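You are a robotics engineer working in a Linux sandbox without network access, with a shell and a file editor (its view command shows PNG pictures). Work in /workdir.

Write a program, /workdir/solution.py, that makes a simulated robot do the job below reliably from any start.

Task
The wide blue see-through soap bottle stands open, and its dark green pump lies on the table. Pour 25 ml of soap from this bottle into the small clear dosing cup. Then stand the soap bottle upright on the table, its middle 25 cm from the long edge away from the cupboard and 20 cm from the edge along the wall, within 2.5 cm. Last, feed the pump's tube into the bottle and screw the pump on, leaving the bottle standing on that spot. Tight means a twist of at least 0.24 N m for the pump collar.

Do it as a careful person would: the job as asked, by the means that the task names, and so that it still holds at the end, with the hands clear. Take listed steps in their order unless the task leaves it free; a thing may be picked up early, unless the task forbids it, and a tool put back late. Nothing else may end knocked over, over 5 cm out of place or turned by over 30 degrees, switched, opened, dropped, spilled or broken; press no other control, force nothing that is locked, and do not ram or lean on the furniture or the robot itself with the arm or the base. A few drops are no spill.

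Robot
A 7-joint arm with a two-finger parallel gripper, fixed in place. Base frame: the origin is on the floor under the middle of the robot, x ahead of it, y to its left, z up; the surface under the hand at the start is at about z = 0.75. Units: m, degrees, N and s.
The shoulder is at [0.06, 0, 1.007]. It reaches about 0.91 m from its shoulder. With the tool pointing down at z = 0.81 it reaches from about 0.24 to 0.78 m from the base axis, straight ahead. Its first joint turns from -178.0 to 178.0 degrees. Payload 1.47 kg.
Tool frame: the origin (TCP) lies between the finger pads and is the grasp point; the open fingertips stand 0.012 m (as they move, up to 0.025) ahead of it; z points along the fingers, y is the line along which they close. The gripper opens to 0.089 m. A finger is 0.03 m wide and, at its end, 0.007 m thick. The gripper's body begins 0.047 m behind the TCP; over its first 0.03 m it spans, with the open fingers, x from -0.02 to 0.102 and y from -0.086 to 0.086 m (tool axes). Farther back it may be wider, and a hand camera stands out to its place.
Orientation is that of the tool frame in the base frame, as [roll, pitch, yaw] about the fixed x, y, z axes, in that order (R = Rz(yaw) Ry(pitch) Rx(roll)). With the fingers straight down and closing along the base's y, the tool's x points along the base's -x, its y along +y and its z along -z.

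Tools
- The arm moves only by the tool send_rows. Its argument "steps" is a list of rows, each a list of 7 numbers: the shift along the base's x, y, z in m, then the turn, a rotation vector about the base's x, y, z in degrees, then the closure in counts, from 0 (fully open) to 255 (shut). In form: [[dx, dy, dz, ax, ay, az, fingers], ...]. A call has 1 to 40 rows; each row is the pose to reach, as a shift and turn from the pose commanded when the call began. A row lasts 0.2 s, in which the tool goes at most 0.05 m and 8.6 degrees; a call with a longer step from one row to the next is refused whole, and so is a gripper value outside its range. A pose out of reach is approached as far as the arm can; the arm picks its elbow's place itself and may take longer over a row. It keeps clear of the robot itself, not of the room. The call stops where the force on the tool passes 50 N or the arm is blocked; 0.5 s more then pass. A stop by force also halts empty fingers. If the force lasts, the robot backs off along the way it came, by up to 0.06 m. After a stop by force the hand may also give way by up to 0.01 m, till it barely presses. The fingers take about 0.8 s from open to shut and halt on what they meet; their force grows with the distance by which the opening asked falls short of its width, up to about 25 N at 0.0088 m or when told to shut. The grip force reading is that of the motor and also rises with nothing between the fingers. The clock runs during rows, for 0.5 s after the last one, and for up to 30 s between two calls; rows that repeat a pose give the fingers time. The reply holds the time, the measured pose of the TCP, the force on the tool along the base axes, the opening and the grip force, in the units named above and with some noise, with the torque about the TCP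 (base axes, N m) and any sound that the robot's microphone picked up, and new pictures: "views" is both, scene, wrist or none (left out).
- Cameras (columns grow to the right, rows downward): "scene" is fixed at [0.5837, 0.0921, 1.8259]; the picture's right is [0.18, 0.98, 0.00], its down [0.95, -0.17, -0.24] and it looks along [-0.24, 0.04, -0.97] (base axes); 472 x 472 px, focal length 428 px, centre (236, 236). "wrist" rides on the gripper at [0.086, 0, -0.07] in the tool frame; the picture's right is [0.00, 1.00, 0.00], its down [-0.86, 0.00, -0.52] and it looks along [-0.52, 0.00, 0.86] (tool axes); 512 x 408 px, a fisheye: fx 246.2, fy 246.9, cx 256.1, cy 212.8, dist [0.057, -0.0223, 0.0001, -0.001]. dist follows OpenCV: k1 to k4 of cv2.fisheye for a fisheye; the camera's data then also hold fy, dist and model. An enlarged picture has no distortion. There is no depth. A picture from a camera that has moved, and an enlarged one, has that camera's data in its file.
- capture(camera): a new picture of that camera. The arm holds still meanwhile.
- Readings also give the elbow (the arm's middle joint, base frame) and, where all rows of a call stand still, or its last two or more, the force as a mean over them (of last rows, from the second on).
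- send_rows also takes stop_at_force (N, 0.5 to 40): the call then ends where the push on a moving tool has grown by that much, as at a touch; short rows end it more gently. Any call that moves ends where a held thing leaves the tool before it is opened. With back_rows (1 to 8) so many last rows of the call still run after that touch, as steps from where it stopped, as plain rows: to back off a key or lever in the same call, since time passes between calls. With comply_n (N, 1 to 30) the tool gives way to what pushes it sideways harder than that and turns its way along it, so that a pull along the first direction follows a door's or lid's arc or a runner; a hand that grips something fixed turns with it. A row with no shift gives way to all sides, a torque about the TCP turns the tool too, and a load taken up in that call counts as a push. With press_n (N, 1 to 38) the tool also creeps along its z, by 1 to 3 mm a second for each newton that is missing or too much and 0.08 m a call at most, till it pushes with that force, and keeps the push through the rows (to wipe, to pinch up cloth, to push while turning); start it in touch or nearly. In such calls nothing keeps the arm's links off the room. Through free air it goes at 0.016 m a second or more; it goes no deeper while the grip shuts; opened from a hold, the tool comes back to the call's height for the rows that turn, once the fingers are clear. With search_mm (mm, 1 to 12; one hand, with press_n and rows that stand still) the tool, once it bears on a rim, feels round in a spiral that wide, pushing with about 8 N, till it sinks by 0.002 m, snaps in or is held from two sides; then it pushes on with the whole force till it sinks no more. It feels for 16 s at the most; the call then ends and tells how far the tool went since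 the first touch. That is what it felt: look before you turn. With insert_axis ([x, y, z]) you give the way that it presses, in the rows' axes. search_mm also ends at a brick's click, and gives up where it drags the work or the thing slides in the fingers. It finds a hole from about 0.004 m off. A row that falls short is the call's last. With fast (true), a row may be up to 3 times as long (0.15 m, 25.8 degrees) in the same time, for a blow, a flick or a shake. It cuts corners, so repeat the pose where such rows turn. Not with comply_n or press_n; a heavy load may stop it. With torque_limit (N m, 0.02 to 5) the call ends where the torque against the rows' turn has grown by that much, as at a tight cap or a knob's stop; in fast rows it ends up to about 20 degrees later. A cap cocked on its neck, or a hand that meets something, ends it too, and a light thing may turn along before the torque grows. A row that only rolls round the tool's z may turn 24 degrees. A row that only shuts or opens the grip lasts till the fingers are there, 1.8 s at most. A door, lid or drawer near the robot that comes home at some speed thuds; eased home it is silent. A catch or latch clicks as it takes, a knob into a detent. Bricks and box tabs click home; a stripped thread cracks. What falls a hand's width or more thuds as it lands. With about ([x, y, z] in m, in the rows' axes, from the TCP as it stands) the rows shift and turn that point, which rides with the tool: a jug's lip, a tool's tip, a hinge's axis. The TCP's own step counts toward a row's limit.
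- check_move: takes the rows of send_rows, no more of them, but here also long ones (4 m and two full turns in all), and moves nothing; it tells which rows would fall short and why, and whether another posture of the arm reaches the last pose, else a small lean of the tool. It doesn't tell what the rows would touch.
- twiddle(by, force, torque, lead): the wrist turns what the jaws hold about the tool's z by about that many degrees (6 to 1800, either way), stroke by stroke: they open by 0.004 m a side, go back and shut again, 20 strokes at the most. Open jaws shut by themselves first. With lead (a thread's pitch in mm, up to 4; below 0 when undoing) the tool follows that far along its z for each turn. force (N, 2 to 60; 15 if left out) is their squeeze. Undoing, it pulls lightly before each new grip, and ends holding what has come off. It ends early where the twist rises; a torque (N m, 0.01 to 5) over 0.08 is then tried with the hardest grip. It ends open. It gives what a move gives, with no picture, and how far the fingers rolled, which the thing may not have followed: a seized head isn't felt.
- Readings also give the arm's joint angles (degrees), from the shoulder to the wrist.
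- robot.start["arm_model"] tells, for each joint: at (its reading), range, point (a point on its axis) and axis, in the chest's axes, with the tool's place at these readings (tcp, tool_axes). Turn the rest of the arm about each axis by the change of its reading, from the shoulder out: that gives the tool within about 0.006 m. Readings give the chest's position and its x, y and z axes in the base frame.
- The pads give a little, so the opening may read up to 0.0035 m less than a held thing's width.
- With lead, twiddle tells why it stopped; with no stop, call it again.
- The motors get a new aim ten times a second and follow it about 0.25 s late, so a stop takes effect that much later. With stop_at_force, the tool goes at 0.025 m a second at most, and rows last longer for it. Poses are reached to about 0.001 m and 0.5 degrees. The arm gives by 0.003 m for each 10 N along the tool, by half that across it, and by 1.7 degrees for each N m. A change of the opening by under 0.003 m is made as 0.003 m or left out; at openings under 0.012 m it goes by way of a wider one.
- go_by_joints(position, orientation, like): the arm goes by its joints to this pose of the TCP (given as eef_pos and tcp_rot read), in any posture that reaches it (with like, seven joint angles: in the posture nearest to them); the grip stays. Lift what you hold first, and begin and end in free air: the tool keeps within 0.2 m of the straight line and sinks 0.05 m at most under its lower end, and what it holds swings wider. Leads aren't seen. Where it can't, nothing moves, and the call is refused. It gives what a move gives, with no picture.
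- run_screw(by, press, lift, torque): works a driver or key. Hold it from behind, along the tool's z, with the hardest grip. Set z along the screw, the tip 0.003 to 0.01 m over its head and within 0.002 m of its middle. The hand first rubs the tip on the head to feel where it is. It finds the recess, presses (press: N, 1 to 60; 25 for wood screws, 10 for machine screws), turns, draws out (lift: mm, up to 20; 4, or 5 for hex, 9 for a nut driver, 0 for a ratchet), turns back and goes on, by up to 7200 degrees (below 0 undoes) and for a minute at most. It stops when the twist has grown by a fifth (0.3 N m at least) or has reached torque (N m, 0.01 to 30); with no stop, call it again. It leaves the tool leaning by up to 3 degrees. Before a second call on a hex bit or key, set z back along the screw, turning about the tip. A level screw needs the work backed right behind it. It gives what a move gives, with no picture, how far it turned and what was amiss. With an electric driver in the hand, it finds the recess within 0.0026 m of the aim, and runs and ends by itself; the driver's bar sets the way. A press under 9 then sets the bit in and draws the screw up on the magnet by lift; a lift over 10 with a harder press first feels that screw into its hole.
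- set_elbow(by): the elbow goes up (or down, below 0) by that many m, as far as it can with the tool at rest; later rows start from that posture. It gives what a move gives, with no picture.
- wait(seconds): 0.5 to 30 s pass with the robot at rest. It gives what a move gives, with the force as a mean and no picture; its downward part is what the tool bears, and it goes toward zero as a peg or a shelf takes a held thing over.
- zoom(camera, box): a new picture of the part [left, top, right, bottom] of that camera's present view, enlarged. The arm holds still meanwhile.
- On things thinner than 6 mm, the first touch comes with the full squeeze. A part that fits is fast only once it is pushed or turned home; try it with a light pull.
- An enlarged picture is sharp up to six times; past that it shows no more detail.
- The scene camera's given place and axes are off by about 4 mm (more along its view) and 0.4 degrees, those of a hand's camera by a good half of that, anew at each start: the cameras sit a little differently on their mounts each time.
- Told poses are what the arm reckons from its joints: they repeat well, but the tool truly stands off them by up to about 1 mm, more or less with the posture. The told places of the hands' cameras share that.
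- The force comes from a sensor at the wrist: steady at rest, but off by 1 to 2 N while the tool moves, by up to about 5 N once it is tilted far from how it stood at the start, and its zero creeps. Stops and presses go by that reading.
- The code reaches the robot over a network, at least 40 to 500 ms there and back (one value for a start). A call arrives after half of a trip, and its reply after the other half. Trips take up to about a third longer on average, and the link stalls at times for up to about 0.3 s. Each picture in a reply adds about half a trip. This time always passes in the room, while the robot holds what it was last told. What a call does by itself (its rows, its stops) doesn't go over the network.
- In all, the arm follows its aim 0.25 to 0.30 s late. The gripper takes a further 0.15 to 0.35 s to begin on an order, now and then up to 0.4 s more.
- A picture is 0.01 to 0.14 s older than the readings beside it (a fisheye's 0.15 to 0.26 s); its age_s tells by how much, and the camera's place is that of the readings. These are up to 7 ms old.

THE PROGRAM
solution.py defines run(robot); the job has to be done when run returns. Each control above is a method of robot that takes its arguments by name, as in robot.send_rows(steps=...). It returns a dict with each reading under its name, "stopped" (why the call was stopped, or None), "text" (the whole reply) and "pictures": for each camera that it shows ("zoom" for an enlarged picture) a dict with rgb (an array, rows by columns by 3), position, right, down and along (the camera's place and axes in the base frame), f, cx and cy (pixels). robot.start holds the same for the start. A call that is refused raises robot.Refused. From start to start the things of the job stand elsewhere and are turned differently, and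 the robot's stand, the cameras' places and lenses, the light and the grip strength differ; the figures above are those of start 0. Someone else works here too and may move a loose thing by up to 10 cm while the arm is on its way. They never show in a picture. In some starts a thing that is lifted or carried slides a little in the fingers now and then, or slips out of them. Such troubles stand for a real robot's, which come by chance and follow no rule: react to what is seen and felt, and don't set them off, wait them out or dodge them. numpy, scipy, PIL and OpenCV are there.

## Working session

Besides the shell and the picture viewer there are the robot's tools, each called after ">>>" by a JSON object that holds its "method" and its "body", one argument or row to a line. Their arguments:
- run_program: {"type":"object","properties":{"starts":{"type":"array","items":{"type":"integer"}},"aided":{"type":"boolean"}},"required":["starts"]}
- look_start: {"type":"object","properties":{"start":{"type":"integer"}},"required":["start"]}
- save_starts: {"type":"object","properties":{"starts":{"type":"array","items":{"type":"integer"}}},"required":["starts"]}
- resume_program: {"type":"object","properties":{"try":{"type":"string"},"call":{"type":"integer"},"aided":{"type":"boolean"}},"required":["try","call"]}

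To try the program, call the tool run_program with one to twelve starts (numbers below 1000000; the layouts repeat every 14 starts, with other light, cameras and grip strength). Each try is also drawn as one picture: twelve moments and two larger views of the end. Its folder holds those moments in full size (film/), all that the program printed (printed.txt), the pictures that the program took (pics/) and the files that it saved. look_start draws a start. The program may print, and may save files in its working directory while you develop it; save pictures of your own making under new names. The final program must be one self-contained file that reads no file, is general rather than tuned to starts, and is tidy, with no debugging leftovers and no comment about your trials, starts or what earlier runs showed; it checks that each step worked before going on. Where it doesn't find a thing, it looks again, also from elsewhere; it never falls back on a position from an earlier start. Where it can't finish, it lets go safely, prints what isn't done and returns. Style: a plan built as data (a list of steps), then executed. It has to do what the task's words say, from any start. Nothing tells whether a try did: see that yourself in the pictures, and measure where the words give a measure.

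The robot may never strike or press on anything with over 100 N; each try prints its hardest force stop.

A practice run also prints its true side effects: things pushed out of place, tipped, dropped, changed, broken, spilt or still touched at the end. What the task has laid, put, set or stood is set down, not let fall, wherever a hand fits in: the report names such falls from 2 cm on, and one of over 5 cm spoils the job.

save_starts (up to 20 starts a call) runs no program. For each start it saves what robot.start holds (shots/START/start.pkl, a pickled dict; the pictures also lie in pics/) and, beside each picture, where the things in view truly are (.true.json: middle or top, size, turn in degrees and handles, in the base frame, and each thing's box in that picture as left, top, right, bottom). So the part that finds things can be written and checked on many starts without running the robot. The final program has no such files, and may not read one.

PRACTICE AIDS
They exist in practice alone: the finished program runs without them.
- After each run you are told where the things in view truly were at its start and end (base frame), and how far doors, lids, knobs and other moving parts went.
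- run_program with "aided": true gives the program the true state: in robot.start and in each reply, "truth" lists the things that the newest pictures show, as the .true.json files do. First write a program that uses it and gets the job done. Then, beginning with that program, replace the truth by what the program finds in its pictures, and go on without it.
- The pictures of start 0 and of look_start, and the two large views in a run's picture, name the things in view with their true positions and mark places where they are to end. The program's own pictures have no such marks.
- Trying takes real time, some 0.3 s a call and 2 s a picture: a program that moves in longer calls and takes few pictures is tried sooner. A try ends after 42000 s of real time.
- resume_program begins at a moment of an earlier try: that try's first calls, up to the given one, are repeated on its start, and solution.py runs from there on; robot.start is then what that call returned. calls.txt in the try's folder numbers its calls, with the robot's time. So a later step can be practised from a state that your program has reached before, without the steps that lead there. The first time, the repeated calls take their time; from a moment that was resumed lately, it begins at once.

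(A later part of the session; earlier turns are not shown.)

```bash
cd /workdir; cat dev/src/d2_survey.py dev/src/d3_things.py dev/src/e1_hand.py
```

```text
# ---------------------------------------------------------------- the table and what stands on it

def beyond(edges, X):
    """How far the points X lie outside the table's edges."""
    return np.max([X[..., :2] @ normal - offset for normal, offset in edges], axis=0)


def oddness(view, hand_full):
    """How unlike the table's wood each pixel is: about 0 for wood, 1 for grey, NaN if it tells nothing."""
    red, green, blue = np.moveaxis(np.log(cv2.GaussianBlur(view.rgb, (0, 0), 1.0) + 4), -1, 0)
    tint = np.dstack([red - green, red - blue])
    if view.bend is not None:
        x, y, z = np.moveaxis(view.rays() @ view.axes.T, -1, 0)
        fingers = (y > 0.12 * z) & (np.abs(x) > 0.28 * z) & (np.abs(x) < 1.9 * y + 0.3 * z)
        tint[fingers | (y > (0.0 if hand_full else 0.5) * z) | (z < 0.55)] = np.nan
    on_top = view.sample(tint, view.pixels(Room.grid(0.02)[10:36, 25:58])).reshape(-1, 2)
    less_green, less_blue = np.moveaxis(np.nanpercentile(on_top, 60, axis=0) - tint, -1, 0)
    pale = (less_green / 0.2 + less_blue / 0.42) / 2
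    return np.maximum(pale, np.abs(less_blue - 2.0 * less_green) / 0.22).astype(np.float32)


class Survey:
    """What a set of pictures tells of the table. `edges` are its near edge and the one at the wall."""

    def __init__(self, views, edges=None, hand_full=False):
        self.views = [(view, oddness(view, hand_full)) for view in views]
        self.edges = edges or [self.edge([-1, 0], [(0.5, y) for y in np.arange(-0.1, 0.45, 0.01)]),
                               self.edge([0, 1], [(x, 0.2) for x in np.arange(0.33, 0.8, 0.01)])]
        for view, odd in self.views:
            odd[beyond(self.edges, view.on_table()) > -0.008] = np.nan

    def readings(self, X):
        """Oddness at the points X, one row for each picture."""
        return np.array([view.sample(odd, view.pixels(X)) for view, odd in self.views])

    def edge(self, outward, starts):
        """The edge that is met going outward from these places, as outward normal and offset."""
        outward, steps = np.array(outward, float), np.arange(0.0, 0.7, 0.002)
        lines = np.array(starts)[:, None] + steps[:, None] * outward
        odd = np.ma.median(np.ma.masked_invalid(self.readings(np.insert(lines, 2, TABLE_Z, axis=-1))), axis=0).filled(1.2)
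        last = np.argmax(np.cumsum(np.clip(0.7 - odd, -0.25, 0.5), axis=1), axis=1)
        points = lines[np.arange(len(lines)), last] + 0.001 * outward
        normals = np.array([turn(UP, a)[:2, :2] @ outward for a in np.arange(-25, 25, 0.25)])
        offsets = normals @ points.T
        misses = np.abs(offsets - np.median(offsets, axis=1, keepdims=True))
        best = np.minimum(misses, 0.008).mean(axis=1).argmin()
        if np.mean(misses[best] < 0.008) < 0.5:
            raise Trouble("an edge of the table does not show")
        return normals[best], np.median(offsets[best])

    def heights(self):
        """How high something may stand on each cell of the room's grid."""
        grid, votes = Room.grid(Room.CELL), []
        for level in (np.arange(15) + 0.5) * Room.CELL:
            odd = self.readings(grid + level * UP)
            seen_through = np.nansum(np.clip((0.6 - odd) / 0.3, 0, 1), axis=0)
            votes.append(np.where(np.isfinite(odd).any(axis=0), np.maximum(1 - seen_through, -0.5), 0.001))
        heights = np.argmax(np.cumsum([0 * votes[0], *votes], axis=0), axis=0) * Room.CELL
        return np.where(beyond(self.edges, grid) < -0.035, heights, 0.0)

    def candidates(self, thing, near=None):
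        """The ways in which the thing most likely rests on the table, best first."""
        cell = 0.005
        grid, layers = Room.grid(cell), {}
        for height in set(thing.marks[:, 2]):
            odd = np.clip(self.readings(grid + height * UP), 0, 1)
            layers[height] = (np.nansum(odd, axis=0) + 0.1) / (np.isfinite(odd).sum(axis=0) + 0.3)
        scores = []
        for angle in thing.headings:
            shifts = np.rint(thing.marks[:, :2] @ turn(UP, -angle)[:2, :2] / cell).astype(int)
            scores.append(sum(weight * np.roll(layers[height], -shift, (0, 1)) for shift, (*_, height, weight) in zip(shifts, thing.marks)))
        score, which = np.max(scores, axis=0), np.argmax(scores, axis=0)
        allowed = beyond(self.edges, grid) < -0.01
        if near is not None:
            allowed &= np.linalg.norm(grid[..., :2] - near[:2], axis=-1) < 0.16
        peaks = map(tuple, np.argwhere(allowed & (score == ndimage.maximum_filter(score, 11))))
        return [thing.resting(grid[peak], thing.headings[which[peak]]) for peak in sorted(peaks, key=lambda peak: -score[peak])[:4]]


# ---------------------------------------------------------------- the things of the job

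def ring(radius, height):
    return [(*(radius * heading(a)[:2]), height) for a in range(0, 360, 45)]


def marks(inside, outside):
    """Weighted points, from millimetres, that lie in a thing on the table or just outside it."""
    return np.array([(*np.divide(point, 1000), sign / len(points))
                     for points, sign in ((inside, 1), (outside, -1)) for point in points])


class Thing:
    """A turned thing: `shape` to know it by, `girth` as balls (place on its axis, radius) that cover it."""

    headings = [0]
    base_height, slope = 0.0, 90.0                              # how it rests on the table
    play = (0.015, 0.015, 0.013, 0, 0, 0, 0)                    # how far a first guess may be off

    def outline(self, lie, eye):
        return self.shape.outline(lie.base, lie.axis, eye)

    def balls(self, lie):
        return np.array([(*(lie.base + along * lie.axis), radius) for along, radius in self.girth])

    def resting(self, xy, angle=0):
        side = heading(angle - 90)
        return Lie(on_table(xy, self.base_height), turn(side, self.slope) @ heading(angle), side)


class Cup(Thing):
    """Measured from its foot."""

    name = "dosing cup"
    shape = Shape([[(1, 18.3), (47, 24.15)]], rings=[(48, 24.45), (1, 18.05)], spacing=2.0)
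    girth = [(0.012, 0.022), (0.036, 0.028)]
    marks = marks(ring(11, 5) + ring(17, 45), ring(36, 5) + ring(36, 45) + ring(12, 110))
    LEVELS, MILLILITRES = [0.001, 0.0092, 0.0172, 0.0244, 0.0313, 0.0376, 0.048], [0, 10, 20, 30, 40, 50, 68]

    def content(self, lie, view):
        """Millilitres of soap, by how high its yellow stands on the far wall."""
        height, angle = np.meshgrid(np.arange(0, 0.046, 0.0001), np.radians(np.r_[-50:-12, 13:51]), indexing="ij")
        away = unit((lie.base - view.position) * [1, 1, 0])
        out = np.cos(angle)[..., None] * away + np.sin(angle)[..., None] * np.cross(UP, away)
        wall = lie.base + height[..., None] * UP + (0.01765 + 0.127 * height)[..., None] * out
        red, green, blue = np.moveaxis(np.log(view.sample(view.rgb, view.pixels(wall), 0.0) + 4), -1, 0)
        yellow = np.median(green - blue - 1.1 * (red - green), axis=1)
        wet = np.nonzero(yellow > np.median(yellow[-40:]) + 0.16)[0]
        return float(np.interp(height[wet[-1], 0] + 0.00018, self.LEVELS, self.MILLILITRES)) if len(wet) else 0.0


class Bottle(Thing):
    """Measured from its mouth, with its axis pointing out of it."""

    name = "soap bottle"
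    shape = Shape([[(-134, 0), (-134, 29.1), (-128, 32.55), (-43, 32.55), (-37, 31.9), (-30.8, 29.4), (-24.9, 24.6), (-20.7, 17.4)],
                   [(-44, 31.45), (-43, 31.45), (-37.3, 30.8), (-31.4, 28.4), (-25.8, 23.9), (-21.8, 17.1)]],
                  rings=[(0, 11.25), (0, 9.1)])
    girth = [(-0.108, 0.04), (-0.075, 0.036), (-0.048, 0.035), (-0.01, 0.016)]
    marks = marks(ring(20, 50) + ring(22, 90) + ring(5, 120), ring(50, 50) + ring(48, 90) + ring(40, 120))
    base_height = 0.134
    width, opening = 0.062, WIDEST
    play_in_hand = (0.012, 0.012, 0.012, 8, 8, 8, 0)
    PITCH = 35
    grasps = range(-180, 180, 15)

    def approach(self, lie, azimuth):
        R, back = hand_axes(azimuth, self.PITCH), -heading(azimuth)
        grasp = Pose(lie.base - 0.056 * UP - 0.004 * R[:, 2], R)
        return [shifted(grasp, by) for by in (0.085 * back + 0.09 * UP, 0.085 * back + 0.02 * UP, 0.04 * back, 0)]


class Pump(Thing):
    """Measured from the top of its collar toward the tip of its tube, which bends to its `side`."""

    name = "pump"
    TOP = [[(-32.7, 7.7), (-20.3, 7.7), (-20.3, 5)], [(-16, 4.05), (-8, 4.05)], [(-7.9, 4), (-7.9, 8.6), (-2, 8.6)],
           [(1, 11), (1, 13.7), (22.3, 13.7), (22.3, 6)]]
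    BANDS = [(22.3, 13.7), (1, 13.7), (-7.9, 8.6), (-20.3, 7.7)]
    shape = Shape(TOP + [[(24, 5.65), (32, 5.65)], [(32, 5.65), (35.7, 3.75)], [(35.7, 3.75), (42.6, 3.75)],
                         [(42.6, 3.75), (46.1, 2.2)]], bands=BANDS, spacing=1.5)
    JOINTS = np.array([(46, 0), (81, 0), (105, 1.0), (125.9, 4.2)]) / 1000      # of the tube, along and across
    TUBE = [Shape([[(0, 2.2), (35, 2.2)]]), Shape([[(0, 2.2), (24, 2.2)]]),
            Shape([[(0, 2.2), (21.1, 2.2)]], bands=[(21.1, 2.2)] * 2)]
    girth = [(-0.026, 0.02), (0.012, 0.018), (0.045, 0.012), (0.07, 0.012), (0.095, 0.012), (0.118, 0.012)]
    marks = marks([(s, 0, 13) for s in (-28, -5, 5, 15, 30)] + [(10, -8, 13), (10, 8, 13)] + [(s, 0, 22) for s in range(45, 120, 18)],
                  [(s, w, 13) for s in (-10, 15, 45, 75, 105) for w in (-25, 25)] + [(-55, 0, 13)])
    headings = range(0, 360, 5)
    base_height, slope = 0.013, 6.6
    width, opening = 0.0274, 0.05
    play = (0.015, 0.015, 0.005, 5, 5, 10, 180)
    play_in_hand = (0.008, 0.008, 0.008, 8, 8, 8, 180)
    grasps = (55, 65, 75)

    def outline(self, lie, eye):
        joints = [lie.base + along * lie.axis + across * lie.side for along, across in self.JOINTS]
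        tube = [shape.outline(a, unit(b - a), eye) for shape, a, b in zip(self.TUBE, joints, joints[1:])]
        return joined(super().outline(lie, eye), *tube)

    def approach(self, lie, pitch):
        R = hand_axes(bearing(lie.axis), pitch)
        grasp = on_table(lie.base + 0.005 * lie.axis, 0.0295)
        return [Pose(grasp - back * R[:, 2], R) for back in (0.14, 0.05, 0.02, 0)]


class PumpHead(Thing):
    """What shows of the pump when it sits on the bottle; its nozzle points to its `side`."""

    name = "pump's head"
    shape = Shape(Pump.TOP, bands=Pump.BANDS, spacing=1.5)
    NOZZLE = Shape([[(10, 3.0), (33, 2.6), (36, 1.0)]], spacing=1.0)
    girth = [(-0.03, 0.038), (0.012, 0.018)]
    play = (0.004, 0.004, 0.012, 0, 0, 0, 180)
    SEATED, RESTING, PERCHED = 0.005, 0.009, 0.022              # heights of its base over the bottle's mouth

    def outline(self, lie, eye):
        nozzle = self.NOZZLE.outline(lie.base - 0.036 * lie.axis, unit(lie.side + 0.18 * lie.axis), eye)
        return joined(super().outline(lie, eye), nozzle)


CUP, BOTTLE, PUMP, HEAD = Cup(), Bottle(), Pump(), PumpHead()


# ---------------------------------------------------------------- finding and handling things

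GOOD_FIT = 0.42
# Places (x, y) of the hand, with its azimuth and pitch, from which all of the table shows.
LOOKOUTS = [(0.29, 0.38, 180, 90), (0.29, 0.10, 180, 90), (0.29, -0.20, 180, 90),
            (0.40, -0.25, 0, 60), (0.42, 0.08, 0, 60), (0.40, 0.38, 0, 60),
            (0.62, 0.38, 0, 60), (0.70, 0.10, 0, 60), (0.66, -0.20, 0, 60)]


class Worker:
    """Keeps track of the things on the table and in the hand, and moves among them."""

    def __init__(self, robot):
        self.room = Room()
        self.arm = Arm(robot, self.room)
        self.survey = self.edges = None
        self.surveys = 0
        self.places = {}                # thing: how it rests
        self.missing = {}               # thing: where it was last
        self.held = self.grip = None    # the thing in the hand, and how it lies in the tool's frame
        self.way_out = []               # poses that lead from the work back to free air

    def reach(self, paths, ignore=None, mind_load=False):
        """Goes to the beginning of the best of the paths, and returns its key."""
        balls = np.vstack([HAND_BALLS, self.held.balls(self.grip)]) if self.held else HAND_BALLS
        upright = (self.grip.axis, 45) if self.held is BOTTLE else None
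        for choice in self.arm.planner.choices(paths, self.arm.q, balls if mind_load else HAND_BALLS, ignore)[:8]:
            if self.arm.travel(choice.q, balls, upright):
                return choice.key
        raise Trouble("the arm finds no free way there")

    def look_at(self, point, distance, avoid=()):
        """Aims the hand's camera at a point from a side not yet used, and returns that side."""
        sight = self.arm.mount.p + distance * unit([-0.28, 0, 0.96])
        axes = {a: hand_axes(a, 68) for a in range(-180, 180, 30) if all(abs(wrapped(a - used)) >= 60 for used in avoid)}
        return self.reach({a: [Pose(point - R @ sight, R)] for a, R in axes.items()}, mind_load=True)

    def look_out(self, x, y, azimuth, pitch):
        """A picture from about that lookout, a little elsewhere with each new survey."""
        aside = 0.025 * heading(110 * self.surveys) * (self.surveys > 1)
        self.reach({lean: [Pose(on_table((x, y), 0.39) + aside, hand_axes(azimuth + lean, pitch))] for lean in (-10, 0, 10)})
        return self.arm.picture()

    def survey_table(self):
        self.surveys += 1
        views = []
        for lookout in LOOKOUTS:
            views.append(self.look_out(*lookout))
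            if lookout in LOOKOUTS[0:3:2]:
                views.append(self.arm.overview())
        self.survey = Survey(views, self.edges)
        self.edges, self.missing, self.room.things = self.survey.edges, {}, {}
        self.room.wall = self.edges[1]
        self.room.set_clutter(self.survey.heights())
        for thing, lie in self.places.items():
            self.note(thing, lie)

    def search_about(self, point):
        """A survey of the table round a point, seen from two sides and from above."""
        sides, views = [], []
        for _ in range(2):
            sides.append(self.look_at(on_table(point), 0.42, sides))
            views += [self.arm.picture(), self.arm.overview()]
        return Survey(views, self.edges, hand_full=self.held is not None)

    def find(self, thing):
        last = self.missing.pop(thing, None)
        survey = self.survey if last is None else self.search_about(last)
        for guess in survey.candidates(thing, last):
            try:
                self.look_at(thing.balls(guess)[:, :3].mean(axis=0), 0.3)
            except Trouble:
                continue
            lie = self.sight(thing, guess, thing.play)
            if lie is not None:
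                return self.note(thing, lie)
        self.survey = None
        raise Trouble(f"the {thing.name} is nowhere to be seen")

    def sight(self, thing, guess, play, edges=None):
        """How a thing lies near a guess, by a close look, or None if it is not there."""
        lie, score = (edges or Edges(self.arm.close_up(thing.balls(guess)))).find(thing, guess, play)
        return lie if score > GOOD_FIT else None

    def note(self, thing, lie):
        self.places[thing] = lie
        self.room.put(thing, thing.balls(lie))

    def forget(self, thing):
        self.places.pop(thing, None)
        self.room.things.pop(thing, None)

    def miss(self, thing, point):
        """Notes that a thing is somewhere about a point, and keeps the arm off all that part of the table."""
        self.forget(thing)
        self.missing[thing] = point
        self.room.things[thing] = np.array([[*on_table(point, thing.base_height - 0.08), 0.15]])

    def confirm(self, thing, edges=None):
        """Looks whether a thing still rests where it did, and returns its exact lie."""
        lie = self.sight(thing, self.places[thing], thing.play, edges)
        if lie is None:
            self.miss(thing, self.places[thing].base)
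            raise Trouble(f"the {thing.name} is not where it was")
        self.note(thing, lie)
        return lie

    def check_grip(self, edges=None):
        """Looks how the held thing lies in the fingers, for it may have slid."""
        thing, pose = self.held, self.arm.pose
        guess = in_room(self.grip, pose)
        edges = edges or Edges(self.arm.close_up(thing.balls(guess)))
        lie = self.sight(thing, guess, thing.play_in_hand, edges) or self.sight(thing, guess, 2 * np.array(thing.play_in_hand), edges)
        if lie is None:
            raise Trouble(f"the {thing.name} does not show in the fingers")
        self.grip = in_tool(lie, pose)

    def holding(self, base, axis, R):
        """The pose, with axes near R, that brings the held thing's base and axis there."""
        R = turn_onto(R @ self.grip.axis, axis) @ R
        return Pose(base - R @ self.grip.base, R)

    def take(self, thing):
        self.arm.open_to(thing.opening)
        grasp = self.reach({grasp: thing.approach(self.places[thing], grasp) for grasp in thing.grasps}, ignore=thing)
        for stage in (1, 2, 3):
            if stage < 3:
                path = thing.approach(self.confirm(thing), grasp)
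            self.way_out = path[stage - 1::-1]
            self.arm.move(path[stage], 0.015)
        lie = self.confirm(thing)
        if np.linalg.norm(thing.approach(lie, grasp)[-1].p - path[-1].p) > 0.006:
            raise Trouble(f"the {thing.name} is not between the fingers")
        self.arm.shut()
        if abs(self.arm.opening - thing.width) > 0.004:
            self.arm.open_to(thing.opening)
            raise Trouble(f"the fingers did not shut on the {thing.name} as they should")
        self.held, self.grip = thing, in_tool(lie, self.arm.pose)
        self.forget(thing)
        self.way_out = []
        self.arm.move(shifted(self.arm.pose, 0.07 * UP), 0.015)
        self.check_grip()
        return lie

    def lower(self, pose, force=3.5):
        """Goes down toward a pose, and a little past it, till something bears; returns how far above it."""
        for _ in range(3):
            before = self.arm.pose.p[2]
            self.arm.line(shifted(pose, -0.012 * UP), 0.01, stop_at_force=force)
            above = self.arm.pose.p[2] - pose.p[2]
            if above < 0.004 or before - self.arm.pose.p[2] < 0.002 or not self.still_held():
                break
        return above

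    def set_down(self, lie):
        """Sets the held thing down to rest as `lie`, and lets go of it."""
        thing = self.held
        ways_out = {grasp: thing.approach(lie, grasp)[::-1] for grasp in thing.grasps}
        grasp = self.reach({grasp: [self.holding(lie.base + 0.07 * UP, lie.axis, way[0].R), *way] for grasp, way in ways_out.items()})
        self.check_grip()
        down = self.holding(lie.base, lie.axis, ways_out[grasp][0].R)
        self.way_out = [shifted(down, 0.07 * UP)]
        self.arm.move(shifted(down, 0.04 * UP))
        if not -0.011 < self.lower(down) < 0.012:
            raise Trouble(f"the {thing.name} did not meet the table where it should")
        self.let_go(thing.opening)
        self.note(thing, lie)
        self.way_out = ways_out[grasp][1:]
        self.withdraw()
        self.confirm(thing)

    def let_go(self, opening):
        self.arm.open_to(opening)
        self.held = self.grip = None

    def still_held(self):
        return self.held is None or self.arm.opening > self.held.width - 0.006

    def withdraw(self):
        """Backs out of the work into free air."""
        while self.way_out:
            self.arm.line(self.way_out.pop(0), 0.02)

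    def recover(self):
        """After trouble: notices a thing that has left the fingers, and backs out."""
        self.arm.rest(1.0)
        if not self.still_held():
            print(f"the {self.held.name} slipped out of the fingers")
            self.miss(self.held, in_room(self.grip, self.arm.pose).base)
            self.let_go(WIDEST)
        self.withdraw()
```

```bash
cd /workdir; cat dev/src/e2_job.py dev/src/f_plan.py dev/mk.sh dev/xdebug.py dev/ed.py dev/zs.py dev/st.py
```

```text
# ---------------------------------------------------------------- the job

DOSE = 25.0                     # ml
SPOT = (0.25, 0.20)             # from the table's near edge and from its edge at the wall
TIGHT = 0.24                    # N m


class Job(Worker):
    """The steps of the job, and how far it has come."""

    def __init__(self, robot):
        super().__init__(robot)
        self.spot = self.pump_place = None
        self.dose, self.dry_tilt = 0.0, 70.0
        self.camera_checked = self.fed = self.screwed = self.tight = self.finished = False

    @property
    def dosed(self):
        return self.dose > DOSE - 1.5

    def on_spot(self, within):
        return BOTTLE in self.places and np.linalg.norm(self.places[BOTTLE].base[:2] - self.spot) < within

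    def free_hand(self):
        if self.held:
            self.set_down(BOTTLE.resting(self.spot) if self.held is BOTTLE else self.pump_place)

    def look_over_table(self):
        self.free_hand()
        self.survey_table()

    def check_camera(self):
        """Sees the cup from three sides: what does not agree is the error in the camera's told place."""
        sides, rows, seen = [], [], []
        for _ in range(3):
            sides.append(self.look_at(self.places[CUP].base + 0.024 * UP, 0.26, sides))
            seen.append(self.confirm(CUP).base - TABLE_Z * UP)
            rows.append(np.hstack([np.eye(3)[:, :2], self.arm.pose.R]))
        solution, squares = np.linalg.lstsq(np.vstack(rows), np.ravel(seen), rcond=None)[:2]
        if squares[0] > 0.004 ** 2:
            raise Trouble("the views of the cup do not agree")
        self.arm.camera_error += solution[2:]
        self.note(CUP, CUP.resting(solution[:2]))
        self.camera_checked = True

    def measure_spot(self):
        def spot(edges):
            return np.linalg.solve([normal for normal, _ in edges], [offset for _, offset in edges] - np.array(SPOT))

        picture = Edges(self.look_out(*LOOKOUTS[0]))
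        edges, scores = zip(*(picture.table_edge(edge, spot(self.edges)) for edge in self.edges))
        if min(scores) < GOOD_FIT:
            self.survey = self.edges = None
            raise Trouble("the table's edges do not show clearly")
        self.edges, self.spot = edges, spot(edges)

    def take_bottle(self):
        self.free_hand()
        self.take(BOTTLE)

    def pouring(self, azimuth, tilt):
        """The pose in which the tilted bottle's lip is over the cup, and its foot clear of the table."""
        ahead, cos, sin = heading(azimuth), math.cos(math.radians(tilt)), math.sin(math.radians(tilt))
        height = max(0.076, 0.035 + 0.134 * cos + 0.0225 * sin) + 0.002 * max(0, 60 - tilt)
        lip = on_table(self.places[CUP].base + 0.002 * ahead, height)
        return self.holding(lip + 0.01 * (sin * UP - cos * ahead), cos * UP + sin * ahead, hand_axes(azimuth, BOTTLE.PITCH + tilt))

    def watch(self):
        """One look at the cup and the bottle's mouth; returns how much more soap is in the cup."""
        mouth = BOTTLE.balls(in_room(self.grip, self.arm.pose))[2:]
        edges = Edges(self.arm.close_up(np.vstack([CUP.balls(self.places[CUP]), mouth])))
        before, self.dose = self.dose, CUP.content(self.confirm(CUP, edges), edges.view)
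        self.check_grip(edges)
        return self.dose - before

    def tip(self, azimuth, tilt, by):
        """Tips the hand by just so much, and keeps the lip over the cup."""
        aim = self.pouring(azimuth, tilt)
        R = turn(heading(azimuth + 90), by) @ self.arm.pose.R
        self.arm.move(Pose(aim.p + (aim.R - R) @ self.grip.base, R), 0.01)

    def pour(self):
        azimuth = self.reach({a: [self.pouring(a, tilt) for tilt in (40, 55, 70, 85, 100)] for a in range(-180, 180, 15)},
                             ignore=CUP, mind_load=True)
        for tilt in (55, self.dry_tilt):
            self.watch()
            self.way_out.insert(0, self.arm.pose)
            self.arm.move(self.pouring(azimuth, tilt), 0.015)
        self.way_out.insert(0, self.pouring(azimuth, 70))
        rise = self.watch()
        while self.dose + rise < DOSE - 0.4 and tilt < 104:
            lack = DOSE - self.dose - 2 * rise
            if lack > 0.4:
                step = np.clip(lack / 12, 0.1, 1.25)
                tilt += step
                self.tip(azimuth, tilt, step)
            self.arm.rest(1.5)
            rise = self.watch()
            if self.dose > 0:
                self.dry_tilt = max(self.dry_tilt, tilt - 6)
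        self.tip(azimuth, tilt - 10, -10)
        self.arm.rest(1.5)
        self.watch()
        if not self.dosed:
            raise Trouble(f"only {self.dose:.1f} ml are in the cup")

    def stand_bottle(self):
        self.set_down(BOTTLE.resting(self.spot))

    def take_pump(self):
        self.pump_place = self.places[PUMP]
        self.take(PUMP)

    def feeding(self, azimuth, height):
        """The pose in which the pump's base is so high over the mouth, its tube in the mouth's middle."""
        R = self.holding(0, -UP, hand_axes(azimuth, 29) @ turn(UP, 180)).R
        bend = np.interp(height, *PUMP.JOINTS.T) * self.grip.side
        return Pose(on_table(self.places[BOTTLE].base, BOTTLE.base_height + height) - R @ (self.grip.base + bend), R)

    def feed_tube(self):
        heights = (0.138, 0.10, 0.055, 0.031)
        azimuth = self.reach({a: [shifted(self.feeding(a, 0.165), -0.08 * heading(a)), *(self.feeding(a, h) for h in (*heights, 0.005))]
                              for a in range(-180, 180, 15)}, ignore=BOTTLE)
        self.way_out = [self.arm.pose]
        self.sight_pump_and_bottle()
        self.arm.move(self.feeding(azimuth, heights[0]), 0.015)
        for height, following in zip(heights, (*heights[1:], HEAD.RESTING)):
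            self.way_out.insert(0, self.arm.pose)
            self.sight_pump_and_bottle()
            self.arm.line(self.feeding(azimuth, height), 0.01, stop_at_force=3.5)
            if following == HEAD.RESTING:
                above = self.lower(self.feeding(azimuth, following))
            else:
                self.arm.line(self.feeding(azimuth, following), 0.01, stop_at_force=3.5)
                above = self.arm.pose.p[2] - self.feeding(azimuth, following).p[2]
            if above > 0.006 or not self.still_held():
                raise Trouble("the pump caught on the bottle's mouth")
        pose, head = self.arm.pose, in_room(self.grip, self.arm.pose)
        self.let_go(0.055)
        self.note(HEAD, Lie(head.base, -UP, heading(bearing(head.side))))
        self.fed = True
        back = shifted(pose, -0.06 * pose.R[:, 2])
        self.way_out = [back, shifted(back, 0.1 * UP)]

    def sight_pump_and_bottle(self):
        balls = np.vstack([PUMP.balls(in_room(self.grip, self.arm.pose)), BOTTLE.balls(self.places[BOTTLE])[2:]])
        edges = Edges(self.arm.close_up(balls))
        self.check_grip(edges)
        self.confirm(BOTTLE, edges)

    def sight_head(self):
        """Looks at the bottle and the pump on it; returns how high the pump's base is over the mouth."""
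        edges = Edges(self.arm.close_up(np.vstack([HEAD.balls(self.places[HEAD]), BOTTLE.balls(self.places[BOTTLE])])))
        mouth = self.confirm(BOTTLE, edges).base
        head = self.sight(HEAD, Lie(mouth + 0.012 * UP, -UP, self.places[HEAD].side), HEAD.play, edges)
        if head is None:
            self.fed = self.screwed = self.tight = False
            self.forget(HEAD)
            self.miss(PUMP, mouth)
            raise Trouble("the pump is not on the bottle")
        self.note(HEAD, head)
        return head.base[2] - mouth[2]

    def grip_collar(self, sweep, height):
        """Takes the collar from above, with the nozzle between the fingers and room to turn."""
        def path(lean):
            azimuth, at = bearing(self.places[HEAD].side) + lean, on_table(self.places[BOTTLE].base, BOTTLE.base_height + height)
            return [Pose(at + 0.08 * UP, hand_axes(azimuth, 90)), *(Pose(at, hand_axes(azimuth - a, 90)) for a in range(0, sweep + 1, 30))]

        self.arm.open_to(0.06)
        for _ in range(3):
            expected = self.places[HEAD].side
            lean = self.reach({lean: path(lean) for lean in (0, 180)}, ignore=HEAD)
            over = self.sight_head()
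            if angle_between(expected, self.places[HEAD].side) < 25:
                break
        above, at = path(lean)[:2]
        self.arm.move(above)
        self.way_out = [above]
        if self.arm.line(at, 0.01, stop_at_force=5):
            raise Trouble("the fingers met something on their way to the collar")
        self.arm.shut()
        if abs(self.arm.opening - PUMP.width) > 0.003:
            self.arm.open_to(0.06)
            raise Trouble("the fingers did not shut on the collar")
        return over

    def twist(self, press, sweep, pace, limit):
        """Presses the collar down and turns it clockwise; returns the twist that it then bears."""
        start = self.arm.pose
        self.arm.follow([start] * 8, press_n=press)
        pose, zero = self.arm.pose, self.arm.reply["ft_torque"][2]
        self.arm.follow([Pose(pose.p, turn(UP, -a) @ pose.R) for a in range(pace, sweep + 1, pace)], press_n=press, torque_limit=limit)
        torque = self.arm.reply["ft_torque"][2] - zero
        head = self.places[HEAD]
        self.places[HEAD] = head._replace(side=heading(bearing(self.arm.pose.R @ start.R.T @ head.side)))
        return torque

    def release_collar(self):
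        self.arm.follow([self.arm.pose] * 5, press_n=1)
        self.arm.open_to(0.06)
        self.way_out = [shifted(self.arm.pose, 0.08 * UP)]

    def screw_pump(self):
        self.grip_collar(180, 0.008)
        torque = self.twist(18, 180, 10, 0.09)
        self.release_collar()
        self.screwed = torque > 0.08

    def tighten(self):
        self.tight = True

    def leave(self):
        self.finished = True


# ---------------------------------------------------------------- the plan

Step = namedtuple("Step", "title act due tries")

# The first step that is due is done next, so a step is done again if its result is lost.
PLAN = [
    Step("look over the table", Job.look_over_table, lambda job: job.survey is None, 8),
    Step("find the dosing cup", lambda job: job.find(CUP), lambda job: not job.dosed and CUP not in job.places, 6),
    Step("check the hand's camera", Job.check_camera, lambda job: not job.camera_checked, 4),
    Step("measure out the bottle's spot", Job.measure_spot, lambda job: job.spot is None, 3),
    Step("find the soap bottle", lambda job: job.find(BOTTLE), lambda job: job.held is not BOTTLE and BOTTLE not in job.places, 8),
    Step("pick up the bottle", Job.take_bottle,
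         lambda job: job.held is not BOTTLE and not job.fed and not (job.dosed and job.on_spot(0.012)), 8),
    Step("pour the dose into the cup", Job.pour, lambda job: not job.dosed, 6),
    Step("stand the bottle on its spot", Job.stand_bottle, lambda job: job.held is BOTTLE, 6),
    Step("find the pump", lambda job: job.find(PUMP), lambda job: not job.fed and job.held is None and PUMP not in job.places, 8),
    Step("pick up the pump", Job.take_pump, lambda job: not job.fed and job.held is None, 8),
    Step("feed the tube into the bottle", Job.feed_tube, lambda job: not job.fed, 8),
    Step("screw the pump down", Job.screw_pump, lambda job: not job.screwed, 10),
    Step("tighten the collar", Job.tighten, lambda job: not job.tight, 4),
    Step("check the work and take the hand away", Job.leave, lambda job: not job.finished, 4),
]


def attempt(job, title, act, refusal):
    try:
        act(job)
        job.withdraw()
    except (Trouble, refusal) as trouble:
        print(f"{title}: {trouble}")
        job.recover()


def run(robot):
    job, tries = Job(robot), Counter()
    while step := next((step for step in PLAN if step.due(job)), None):
        tries[step.title] += 1
        if tries[step.title] > step.tries:
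            attempt(job, "let go", Job.free_hand, robot.Refused)
            print("Not done:", "; ".join(step.title for step in PLAN if step.due(job)))
            return
        attempt(job, step.title, step.act, robot.Refused)
    print(f"Done, with {job.dose:.1f} ml in the cup.")
#!/bin/bash
# dev/mk.sh "DEBUG dict" [experiment file] ; dev/mk.sh final
cd /workdir; cat dev/src/[a-f]*_*.py > solution.py
[ "$1" = final ] && exit
{ echo; echo "DEBUG = $1"; cat dev/xdebug.py $2; } >> solution.py


# ======== development wrapper (never part of the final program)
import pickle, time, os, glob
import builtins
LAST = [None]
def print(*a):
    if __name__ == '__main__': return builtins.print(*a)
    with open('log.txt', 'a') as f: builtins.print(*a, file=f)
    if not str(a[0]).startswith((' ', '==')): builtins.print(*a)
np.set_printoptions(precision=4, suppress=True, linewidth=200)
NAMES = {CUP: 'dosing cup', BOTTLE: 'soap pump bottle', PUMP: 'pump swivel', HEAD: 'pump swivel'}
THINGS = dict(CUP=CUP, BOTTLE=BOTTLE, PUMP=PUMP, HEAD=HEAD)
TRUTH, FITS, J = {}, [], [None]
class Pk(pickle.Pickler):
    def persistent_id(self, o):
        for k, t in THINGS.items():
            if o is t: return k
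        if J[0] is not None and o is J[0].arm.robot: return 'robot'
        if type(o).__name__ in ('Job','Room','Arm','Linkage','Planner','View','Survey'):
            if id(o) in self.seen: return ('ref', id(o))
            self.seen[id(o)] = o
            return ('obj', id(o), type(o).__name__, dict(o.__dict__))
        if type(o).__name__ in ('Pose','Lie'): return ('nt', type(o).__name__, list(o))
class Un(pickle.Unpickler):
    def persistent_load(self, k):
        if k == 'robot': return self.robot
        if isinstance(k, str): return THINGS[k]
        if k[0] == 'nt': return globals()[k[1]](*k[2])
        if k[0] == 'ref': return self.seen[k[1]]
        o = self.seen[k[1]] = object.__new__(globals()[k[2]]); o.__dict__.update(k[3]); return o
def save(job, name):
    with open(name, 'wb') as f:
        p = Pk(f); p.seen = {}; p.dump(job)
def say(tag):
    r = J[0].arm.reply
    print(f"   {tag} t {r['t']} p {r['eef_pos']} rot {r['tcp_rot']} F {r.get('mean force', r['force'])} T {r['ft_torque']} w {r['grip_width']} {r['finger_force']} {(r['stopped'] or '')[:90]}")
_call = Arm.call
def call(self, control, **k):
    r = LAST[0] = _call(self, control, **k)
    for t in r.get('truth', []): TRUTH[t['name']] = t
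    if control == 'send_rows' and (r['stopped'] or 'press_n' in k) and DEBUG.get('moves', 1): say(control + str({a: b for a, b in k.items() if a != 'steps'}))
    return r
Arm.call = call
_find = Edges.find
def find(self, thing, guess, reach):
    t0 = time.process_time(); lie, s = _find(self, thing, guess, reach); t = TRUTH.get(NAMES[thing]); e = ''
    if t:
        c = lie.base + lie.axis * {CUP: 0.024, BOTTLE: -0.067}.get(thing, 0); e = ((c - np.array(t.get('pivot', t['centre']))) * 1000).round(1)
    pose = J[0].arm.pose; g = in_tool(lie, pose)
    if DEBUG.get('fits', 1):
        print(f"      fit {thing.name} s {s:.2f} moved {((lie.base - guess.base) * 1000).round(1)} err {e}" + (f" grip {(g.base * 1000).round(1)} {g.axis.round(3)} {g.side.round(1)}" if J[0].held is thing else f" side {bearing(lie.side):.0f} ax {lie.axis.round(2)}" if thing in (PUMP, HEAD) else '') + f" {time.process_time() - t0:.1f}s")
    return lie, s
Edges.find = find
_watch = Job.watch
def watch(self):
    r = _watch(self); R = self.arm.pose.R
    print(f"      dose {self.dose:.2f} t {self.arm.reply['t']} tilt {angle_between(R @ self.grip.axis, UP):.1f} hand {angle_between(R @ [math.cos(math.radians(35)), 0, -math.sin(math.radians(35))], UP):.2f}")
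    return r
Job.watch = watch
_attempt = attempt
class Stop(Exception): pass
def attempt(job, title, act, refusal):
    if title == DEBUG.get('stop'): raise Stop
    print(f"== {title} t {job.arm.reply['t']}")
    _attempt(job, title, act, refusal)
    if title.startswith('check the hand'): print('   camera', job.arm.camera_error * 1000)
    if title.startswith('measure') and 'table top' in TRUTH and job.spot is not None: print('   spot err', (job.spot - np.array(TRUTH['table top']['top'][:2]) - [-0.22, 0.425]) * 1000)
    if any(title.startswith(k) for k in DEBUG.get('save', ())):
        job.arm.rest(0.5); sv = job.survey
        save(job, f"state_{job.arm.reply['t']:.1f}.pkl"); print(f"   saved {job.arm.reply['t']:.1f}")
_Job, _run = Job, run
def run(robot):
    global Job
    if DEBUG.get('resume'):
        f = glob.glob(f"/workdir/runs/{DEBUG['resume']}/state_{robot.start['t']:.1f}.pkl") or print('NO STATE', robot.start['t'])
        u = Un(open(f[0], 'rb')); u.robot, u.seen = robot, {}; job = u.load(); job.arm.reply = robot.start
    else:
        job = _Job(robot)
    J[0] = job
    for t in robot.start.get('truth', []): TRUTH[t['name']] = t
    if 'experiment' in globals(): return experiment(job)
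    class Same:
        def __new__(cls, robot): return job
        free_hand = _Job.free_hand
    Job = Same
    try: _run(robot)
    except Stop: pass
    finally: Job = _Job
import glob
def sub(a,b,count=1):
    hits=[f for f in sorted(glob.glob('/workdir/dev/src/*.py')) if a in open(f).read()]
    assert len(hits)==1,(hits,a); s=open(hits[0]).read(); assert count==0 or s.count(a)==count,(s.count(a),a); open(hits[0],'w').write(s.replace(a,b))
def cut(a,z,b):
    hits=[f for f in sorted(glob.glob('/workdir/dev/src/*.py')) if a in open(f).read()]
    assert len(hits)==1,(hits,a); s=open(hits[0]).read(); i=s.index(a); j=s.index(z,i+1) if z else len(s); open(hits[0],'w').write(s[:i]+b+s[j:])
import sys,glob,cv2,numpy as np
exec(open('/workdir/dev/lib.py').read())
def zooms(run):
    ts=[float(l.split()[1]) for l in open(f'/workdir/runs/{run}/calls.txt') if l.split()[3]=='zoom']
    fs=sorted(glob.glob(f'/workdir/runs/{run}/pics/*zoom.png'),key=lambda f:int(f.split('/')[-1].split('_')[0]))
    return list(zip(ts[-len(fs):],fs))
def zoom_at(run,t): return min(zooms(run),key=lambda z:abs(z[0]-t))
if __name__=='__main__' and len(sys.argv)>3:
    run=sys.argv[1]; cols=int(sys.argv[2]); ims=[]
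    for t in sys.argv[4:]:
        t,f=zoom_at(run,float(t)); ims.append(label(np.clip(pic(f)['rgb']*1.25,0,255),t))
    sheet(ims,cols,int(sys.argv[3]))
exec(open('/workdir/dev/lib.py').read())
DEBUG={}
exec(open('/workdir/dev/xdebug.py').read())
def state(path):
    u=Un(open(path,'rb')); u.robot,u.seen=None,{}; J[0]=u.load(); return J[0]
```

View /workdir/start0/pics/000_scene.png

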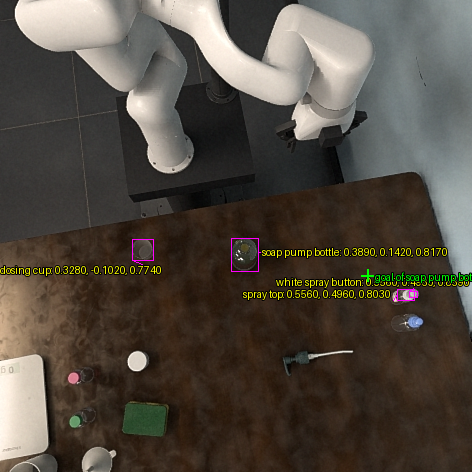

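```bash
cd /workdir; ls runs; ls runs/020_start26; grep -n "dose\|^==" runs/020_start26/log.txt | cut -c1-150 | head -70; cat dev/lib.py
```

```text
002_start1
003_start2
004_start2
005_start2
006_start2
007_start2
008_start2
009_start2
010_start2
011_start2
012_start2
013_start0
013_start13
014_start1
014_start10
014_start11
014_start12
014_start2
014_start3
014_start4
014_start5
014_start6
014_start7
014_start8
014_start9
015_start2
018_start14
019_start15
019_start17
019_start18
019_start19
019_start22
019_start23
019_start25
019_start26
019_start27
020_start26
calls.txt
film
film.png
log.txt
pics
printed.txt
solution.py
state_294.4.pkl
state_325.9.pkl
state_338.6.pkl
state_360.3.pkl
state_383.2.pkl
state_404.8.pkl
state_426.6.pkl
state_448.1.pkl
state_47.6.pkl
state_471.2.pkl
state_494.1.pkl
state_95.0.pkl
1:== look over the table t 0.0
3:== find the dosing cup t 47.6
6:== check the hand's camera t 52.8
11:== measure out the bottle's spot t 62.1
13:== find the soap bottle t 69.2
15:== pick up the bottle t 74.1
21:== pour the dose into the cup t 95.0
24:      dose 0.00 t 104.9 tilt 35.2 hand 40.70
27:      dose 0.00 t 108.5 tilt 55.6 hand 60.60
30:      dose 0.00 t 111.8 tilt 68.6 hand 74.80
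33:      dose 0.00 t 116.7 tilt 69.8 hand 76.20
36:      dose 0.00 t 121.6 tilt 70.7 hand 77.00
39:      dose 0.00 t 126.6 tilt 72.7 hand 78.60
42:      dose 0.00 t 131.4 tilt 73.9 hand 79.70
45:      dose 0.00 t 136.4 tilt 75.0 hand 81.10
48:      dose 0.00 t 141.2 tilt 76.3 hand 82.40
51:      dose 0.00 t 146.2 tilt 77.6 hand 83.60
54:      dose 0.00 t 151.2 tilt 78.5 hand 84.50
57:      dose 0.00 t 156.1 tilt 80.9 hand 86.10
60:      dose 0.00 t 161.1 tilt 82.0 hand 87.20
63:      dose 0.00 t 166.0 tilt 79.5 hand 88.60
66:      dose 0.00 t 170.9 tilt 80.3 hand 89.50
69:      dose 0.00 t 175.8 tilt 81.4 hand 90.90
72:      dose 0.00 t 180.9 tilt 82.3 hand 92.40
75:      dose 0.00 t 185.8 tilt 83.4 hand 93.50
78:      dose 0.00 t 190.9 tilt 84.4 hand 94.50
81:      dose 0.00 t 195.9 tilt 85.8 hand 96.00
84:      dose 0.00 t 200.8 tilt 87.0 hand 97.10
87:      dose 0.00 t 206.0 tilt 88.5 hand 98.50
90:      dose 0.00 t 210.9 tilt 89.7 hand 99.80
93:      dose 8.15 t 215.8 tilt 91.2 hand 101.10
96:      dose 12.10 t 220.7 tilt 91.0 hand 101.10
99:      dose 15.73 t 225.5 tilt 91.7 hand 101.50
102:      dose 15.98 t 230.4 tilt 91.6 hand 101.50
105:      dose 22.19 t 235.2 tilt 92.3 hand 102.40
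108:      dose 22.47 t 240.5 tilt 82.3 hand 92.40
109:pour the dose into the cup: only 22.5 ml are in the cup
110:== pour the dose into the cup t 249.2
113:      dose 26.64 t 250.7 tilt 41.4 hand 50.10
116:      dose 26.08 t 254.2 tilt 55.0 hand 63.80
119:      dose 25.25 t 258.6 tilt 90.5 hand 100.40
122:      dose 25.39 t 263.4 tilt 90.6 hand 100.40
125:      dose 24.97 t 268.7 tilt 81.3 hand 90.50
126:== stand the bottle on its spot t 274.9
131:== find the pump t 294.4
133:== pick up the pump t 300.8
139:== feed the tube into the bottle t 325.9
144:== find the soap bottle t 338.6
146:== feed the tube into the bottle t 348.8
151:== find the soap bottle t 360.3
153:== feed the tube into the bottle t 370.6
158:== find the soap bottle t 383.2
160:== feed the tube into the bottle t 393.1
165:== find the soap bottle t 404.8
167:== feed the tube into the bottle t 414.9
172:== find the soap bottle t 426.6
174:== feed the tube into the bottle t 436.7
179:== find the soap bottle t 448.1
181:== feed the tube into the bottle t 458.2
186:== find the soap bottle t 471.2
188:== feed the tube into the bottle t 481.4
193:== let go t 494.1
import sys,glob,pickle,os,time
src=''.join(open(f).read() for f in sorted(glob.glob('/workdir/dev/src/[a-f]*_*.py')))
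exec(compile(src,'SRC','exec'))
np.set_printoptions(precision=4, suppress=True, linewidth=170)
def logs():
    out={}
    for f in glob.glob('/workdir/runs/01[34]_start*/log.pkl'):
        out[int(f.split('start')[1].split('/')[0])]=f
    return dict(sorted(out.items()))
def load(n): return pickle.load(open(logs()[n],'rb'))
def tr(e,name):
    for t in e['truth']:
        if t['name']==name: return t
def anytr(L,name):
    for e in L:
        t=tr(e,name)
        if t: return t
def tag(L,t): return [e for e in L if e['tag']==t]
def sheet(ims,cols,h=None,name='/workdir/dev/t.png'):
    L=[]
    for im in ims:
        im=np.clip(np.nan_to_num(im),0,255).astype(np.uint8)
        if im.ndim==2: im=np.dstack([im]*3)
        if h: im=cv2.resize(im,(int(im.shape[1]*h/im.shape[0]),h),interpolation=cv2.INTER_AREA)
        L.append(im)
    rows=[]
    for i in range(0,len(L),cols):
        H=max(x.shape[0] for x in L[i:i+cols])
        rows.append(np.hstack([cv2.copyMakeBorder(x,0,H-x.shape[0],0,2,0) for x in L[i:i+cols]]))
    W=max(r.shape[1] for r in rows)
    cv2.imwrite(name,np.vstack([cv2.copyMakeBorder(r,0,2,0,W-r.shape[1],0) for r in rows])[...,::-1])
def label(im,s):
    im=np.ascontiguousarray(np.clip(np.nan_to_num(im),0,255).astype(np.uint8))
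    if im.ndim==2: im=np.dstack([im]*3)
    cv2.putText(im,str(s),(3,16),0,0.55,(255,255,0),1); return im
def pic(path):
    import json
    d=json.load(open(path[:-4]+'.json')); d['rgb']=cv2.imread(path)[...,::-1].copy(); return d
def draw(view,out,scale=1,im=None,col=(255,0,0)):
    if im is None: im=cv2.resize(np.clip(view.rgb,0,255).astype(np.uint8),None,fx=scale,fy=scale,interpolation=cv2.INTER_CUBIC)
    P,_,ok=out
    for u,v in (view.pixels(P[0][ok[0]])+0.5)*scale-0.5:
        if abs(u)<5000 and abs(v)<5000: cv2.circle(im,(int(round(u*4)),int(round(v*4))),5,col,-1,cv2.LINE_AA,2)
    return im
```

```bash
cd /workdir; python3 dev/zs.py 020_start26 3 420 215.8 230.4 235.2 240.5 258.6 268.7; sed -n '/ 235\./,/ 270\./p' runs/020_start26/calls.txt | cut -c1-160
```

```text
141 235.2 s wait
142 235.4 s zoom
143 238.3 s send_rows
144 240.5 s wait
145 240.7 s zoom
146 243.9 s wait
147 245.7 s send_rows
148 247.4 s send_rows
149 249.2 s send_rows
150 250.7 s go_by_joints
151 251.0 s zoom
152 254.2 s send_rows
153 254.4 s zoom
154 258.6 s send_rows
155 258.8 s zoom
156 261.2 s send_rows
157 263.4 s wait
158 263.6 s zoom
159 266.5 s send_rows
160 268.7 s wait
161 268.9 s zoom
162 271.8 s send_rows
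163 273.4 s send_rows
164 274.9 s send_rows
165 277.1 s go_by_joints
166 278.4 s go_by_joints
167 279.7 s go_by_joints
168 279.9 s zoom
169 282.4 s send_rows
170 285.3 s send_rows
171 286.9 s send_rows
172 288.5 s send_rows
173 290.1 s send_rows
174 292.1 s send_rows
175 292.3 s zoom
176 294.4 s wait
177 296.4 s go_by_joints
178 298.5 s go_by_joints
179 300.8 s go_by_joints
180 301.0 s zoom
181 303.9 s send_rows
182 306.5 s go_by_joints
183 309.0 s go_by_joints
184 309.3 s zoom
185 313.1 s send_rows
186 313.3 s zoom
187 316.0 s send_rows
188 317.4 s send_rows
189 317.6 s zoom
190 321.0 s send_rows
191 323.1 s send_rows
192 323.3 s zoom
193 325.9 s wait
194 328.6 s go_by_joints
195 330.6 s go_by_joints
196 332.5 s go_by_joints
197 332.8 s zoom
198 336.4 s wait
199 337.4 s send_rows
200 338.6 s wait
201 341.1 s go_by_joints
202 343.6 s go_by_joints
203 343.9 s capture
204 344.2 s capture
205 346.7 s go_by_joints
206 346.9 s capture
207 347.3 s capture
208 348.8 s go_by_joints
209 349.0 s zoom
210 352.2 s go_by_joints
211 354.1 s go_by_joints
212 354.4 s zoom
213 358.1 s wait
214 359.1 s send_rows
215 360.3 s wait
216 362.6 s go_by_joints
217 365.0 s go_by_joints
218 365.2 s capture
219 365.5 s capture
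220 368.4 s go_by_joints
221 368.6 s capture
222 369.0 s capture
223 370.6 s go_by_joints
224 370.8 s zoom
225 373.6 s go_by_joints
226 375.3 s go_by_joints
227 377.1 s go_by_joints
228 377.4 s zoom
229 381.0 s wait
230 382.0 s send_rows
231 383.2 s wait
232 385.5 s go_by_joints
233 387.7 s go_by_joints
234 387.9 s capture
235 388.2 s capture
236 391.2 s go_by_joints
237 391.4 s capture
238 391.7 s capture
239 393.1 s go_by_joints
240 393.3 s zoom
241 396.7 s go_by_joints
242 398.8 s go_by_joints
243 399.1 s zoom
244 402.6 s wait
245 403.6 s send_rows
246 404.8 s wait
247 407.3 s go_by_joints
248 409.8 s go_by_joints
249 410.0 s capture
250 410.4 s capture
251 412.9 s go_by_joints
252 413.1 s capture
253 413.4 s capture
254 414.9 s go_by_joints
255 415.1 s zoom
256 418.4 s go_by_joints
257 420.6 s go_by_joints
258 420.8 s zoom
259 424.4 s wait
260 425.4 s send_rows
261 426.6 s wait
262 428.9 s go_by_joints
263 431.2 s go_by_joints
264 431.4 s capture
265 431.8 s capture
266 434.7 s go_by_joints
267 434.9 s capture
268 435.2 s capture
269 436.7 s go_by_joints
270 436.9 s zoom
271 440.2 s go_by_joints
272 442.1 s go_by_joints
273 442.3 s zoom
274 445.9 s wait
275 446.9 s send_rows
276 448.1 s wait
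277 450.3 s go_by_joints
278 452.8 s go_by_joints
279 453.1 s capture
280 453.4 s capture
281 456.3 s go_by_joints
282 456.5 s capture
283 456.8 s capture
284 458.2 s go_by_joints
285 458.6 s zoom
286 461.5 s go_by_joints
287 463.4 s go_by_joints
288 465.1 s go_by_joints
289 465.3 s zoom
290 469.0 s wait
291 469.9 s send_rows
292 471.2 s wait
293 473.4 s go_by_joints
294 475.9 s go_by_joints
295 476.1 s capture
296 476.5 s capture
297 479.4 s go_by_joints
298 479.6 s capture
299 479.9 s capture
300 481.4 s go_by_joints
301 481.7 s zoom
302 484.5 s go_by_joints
303 486.2 s go_by_joints
304 487.9 s go_by_joints
305 488.3 s zoom
306 491.9 s wait
307 492.9 s send_rows
308 494.1 s wait
309 496.7 s go_by_joints
310 498.3 s go_by_joints
311 500.3 s go_by_joints
312 500.5 s zoom
313 503.0 s send_rows
314 505.6 s send_rows
315 506.8 s send_rows
316 508.4 s send_rows
317 510.2 s send_rows
318 511.5 s send_rows
319 513.7 s send_rows
320 514.0 s zoom
```

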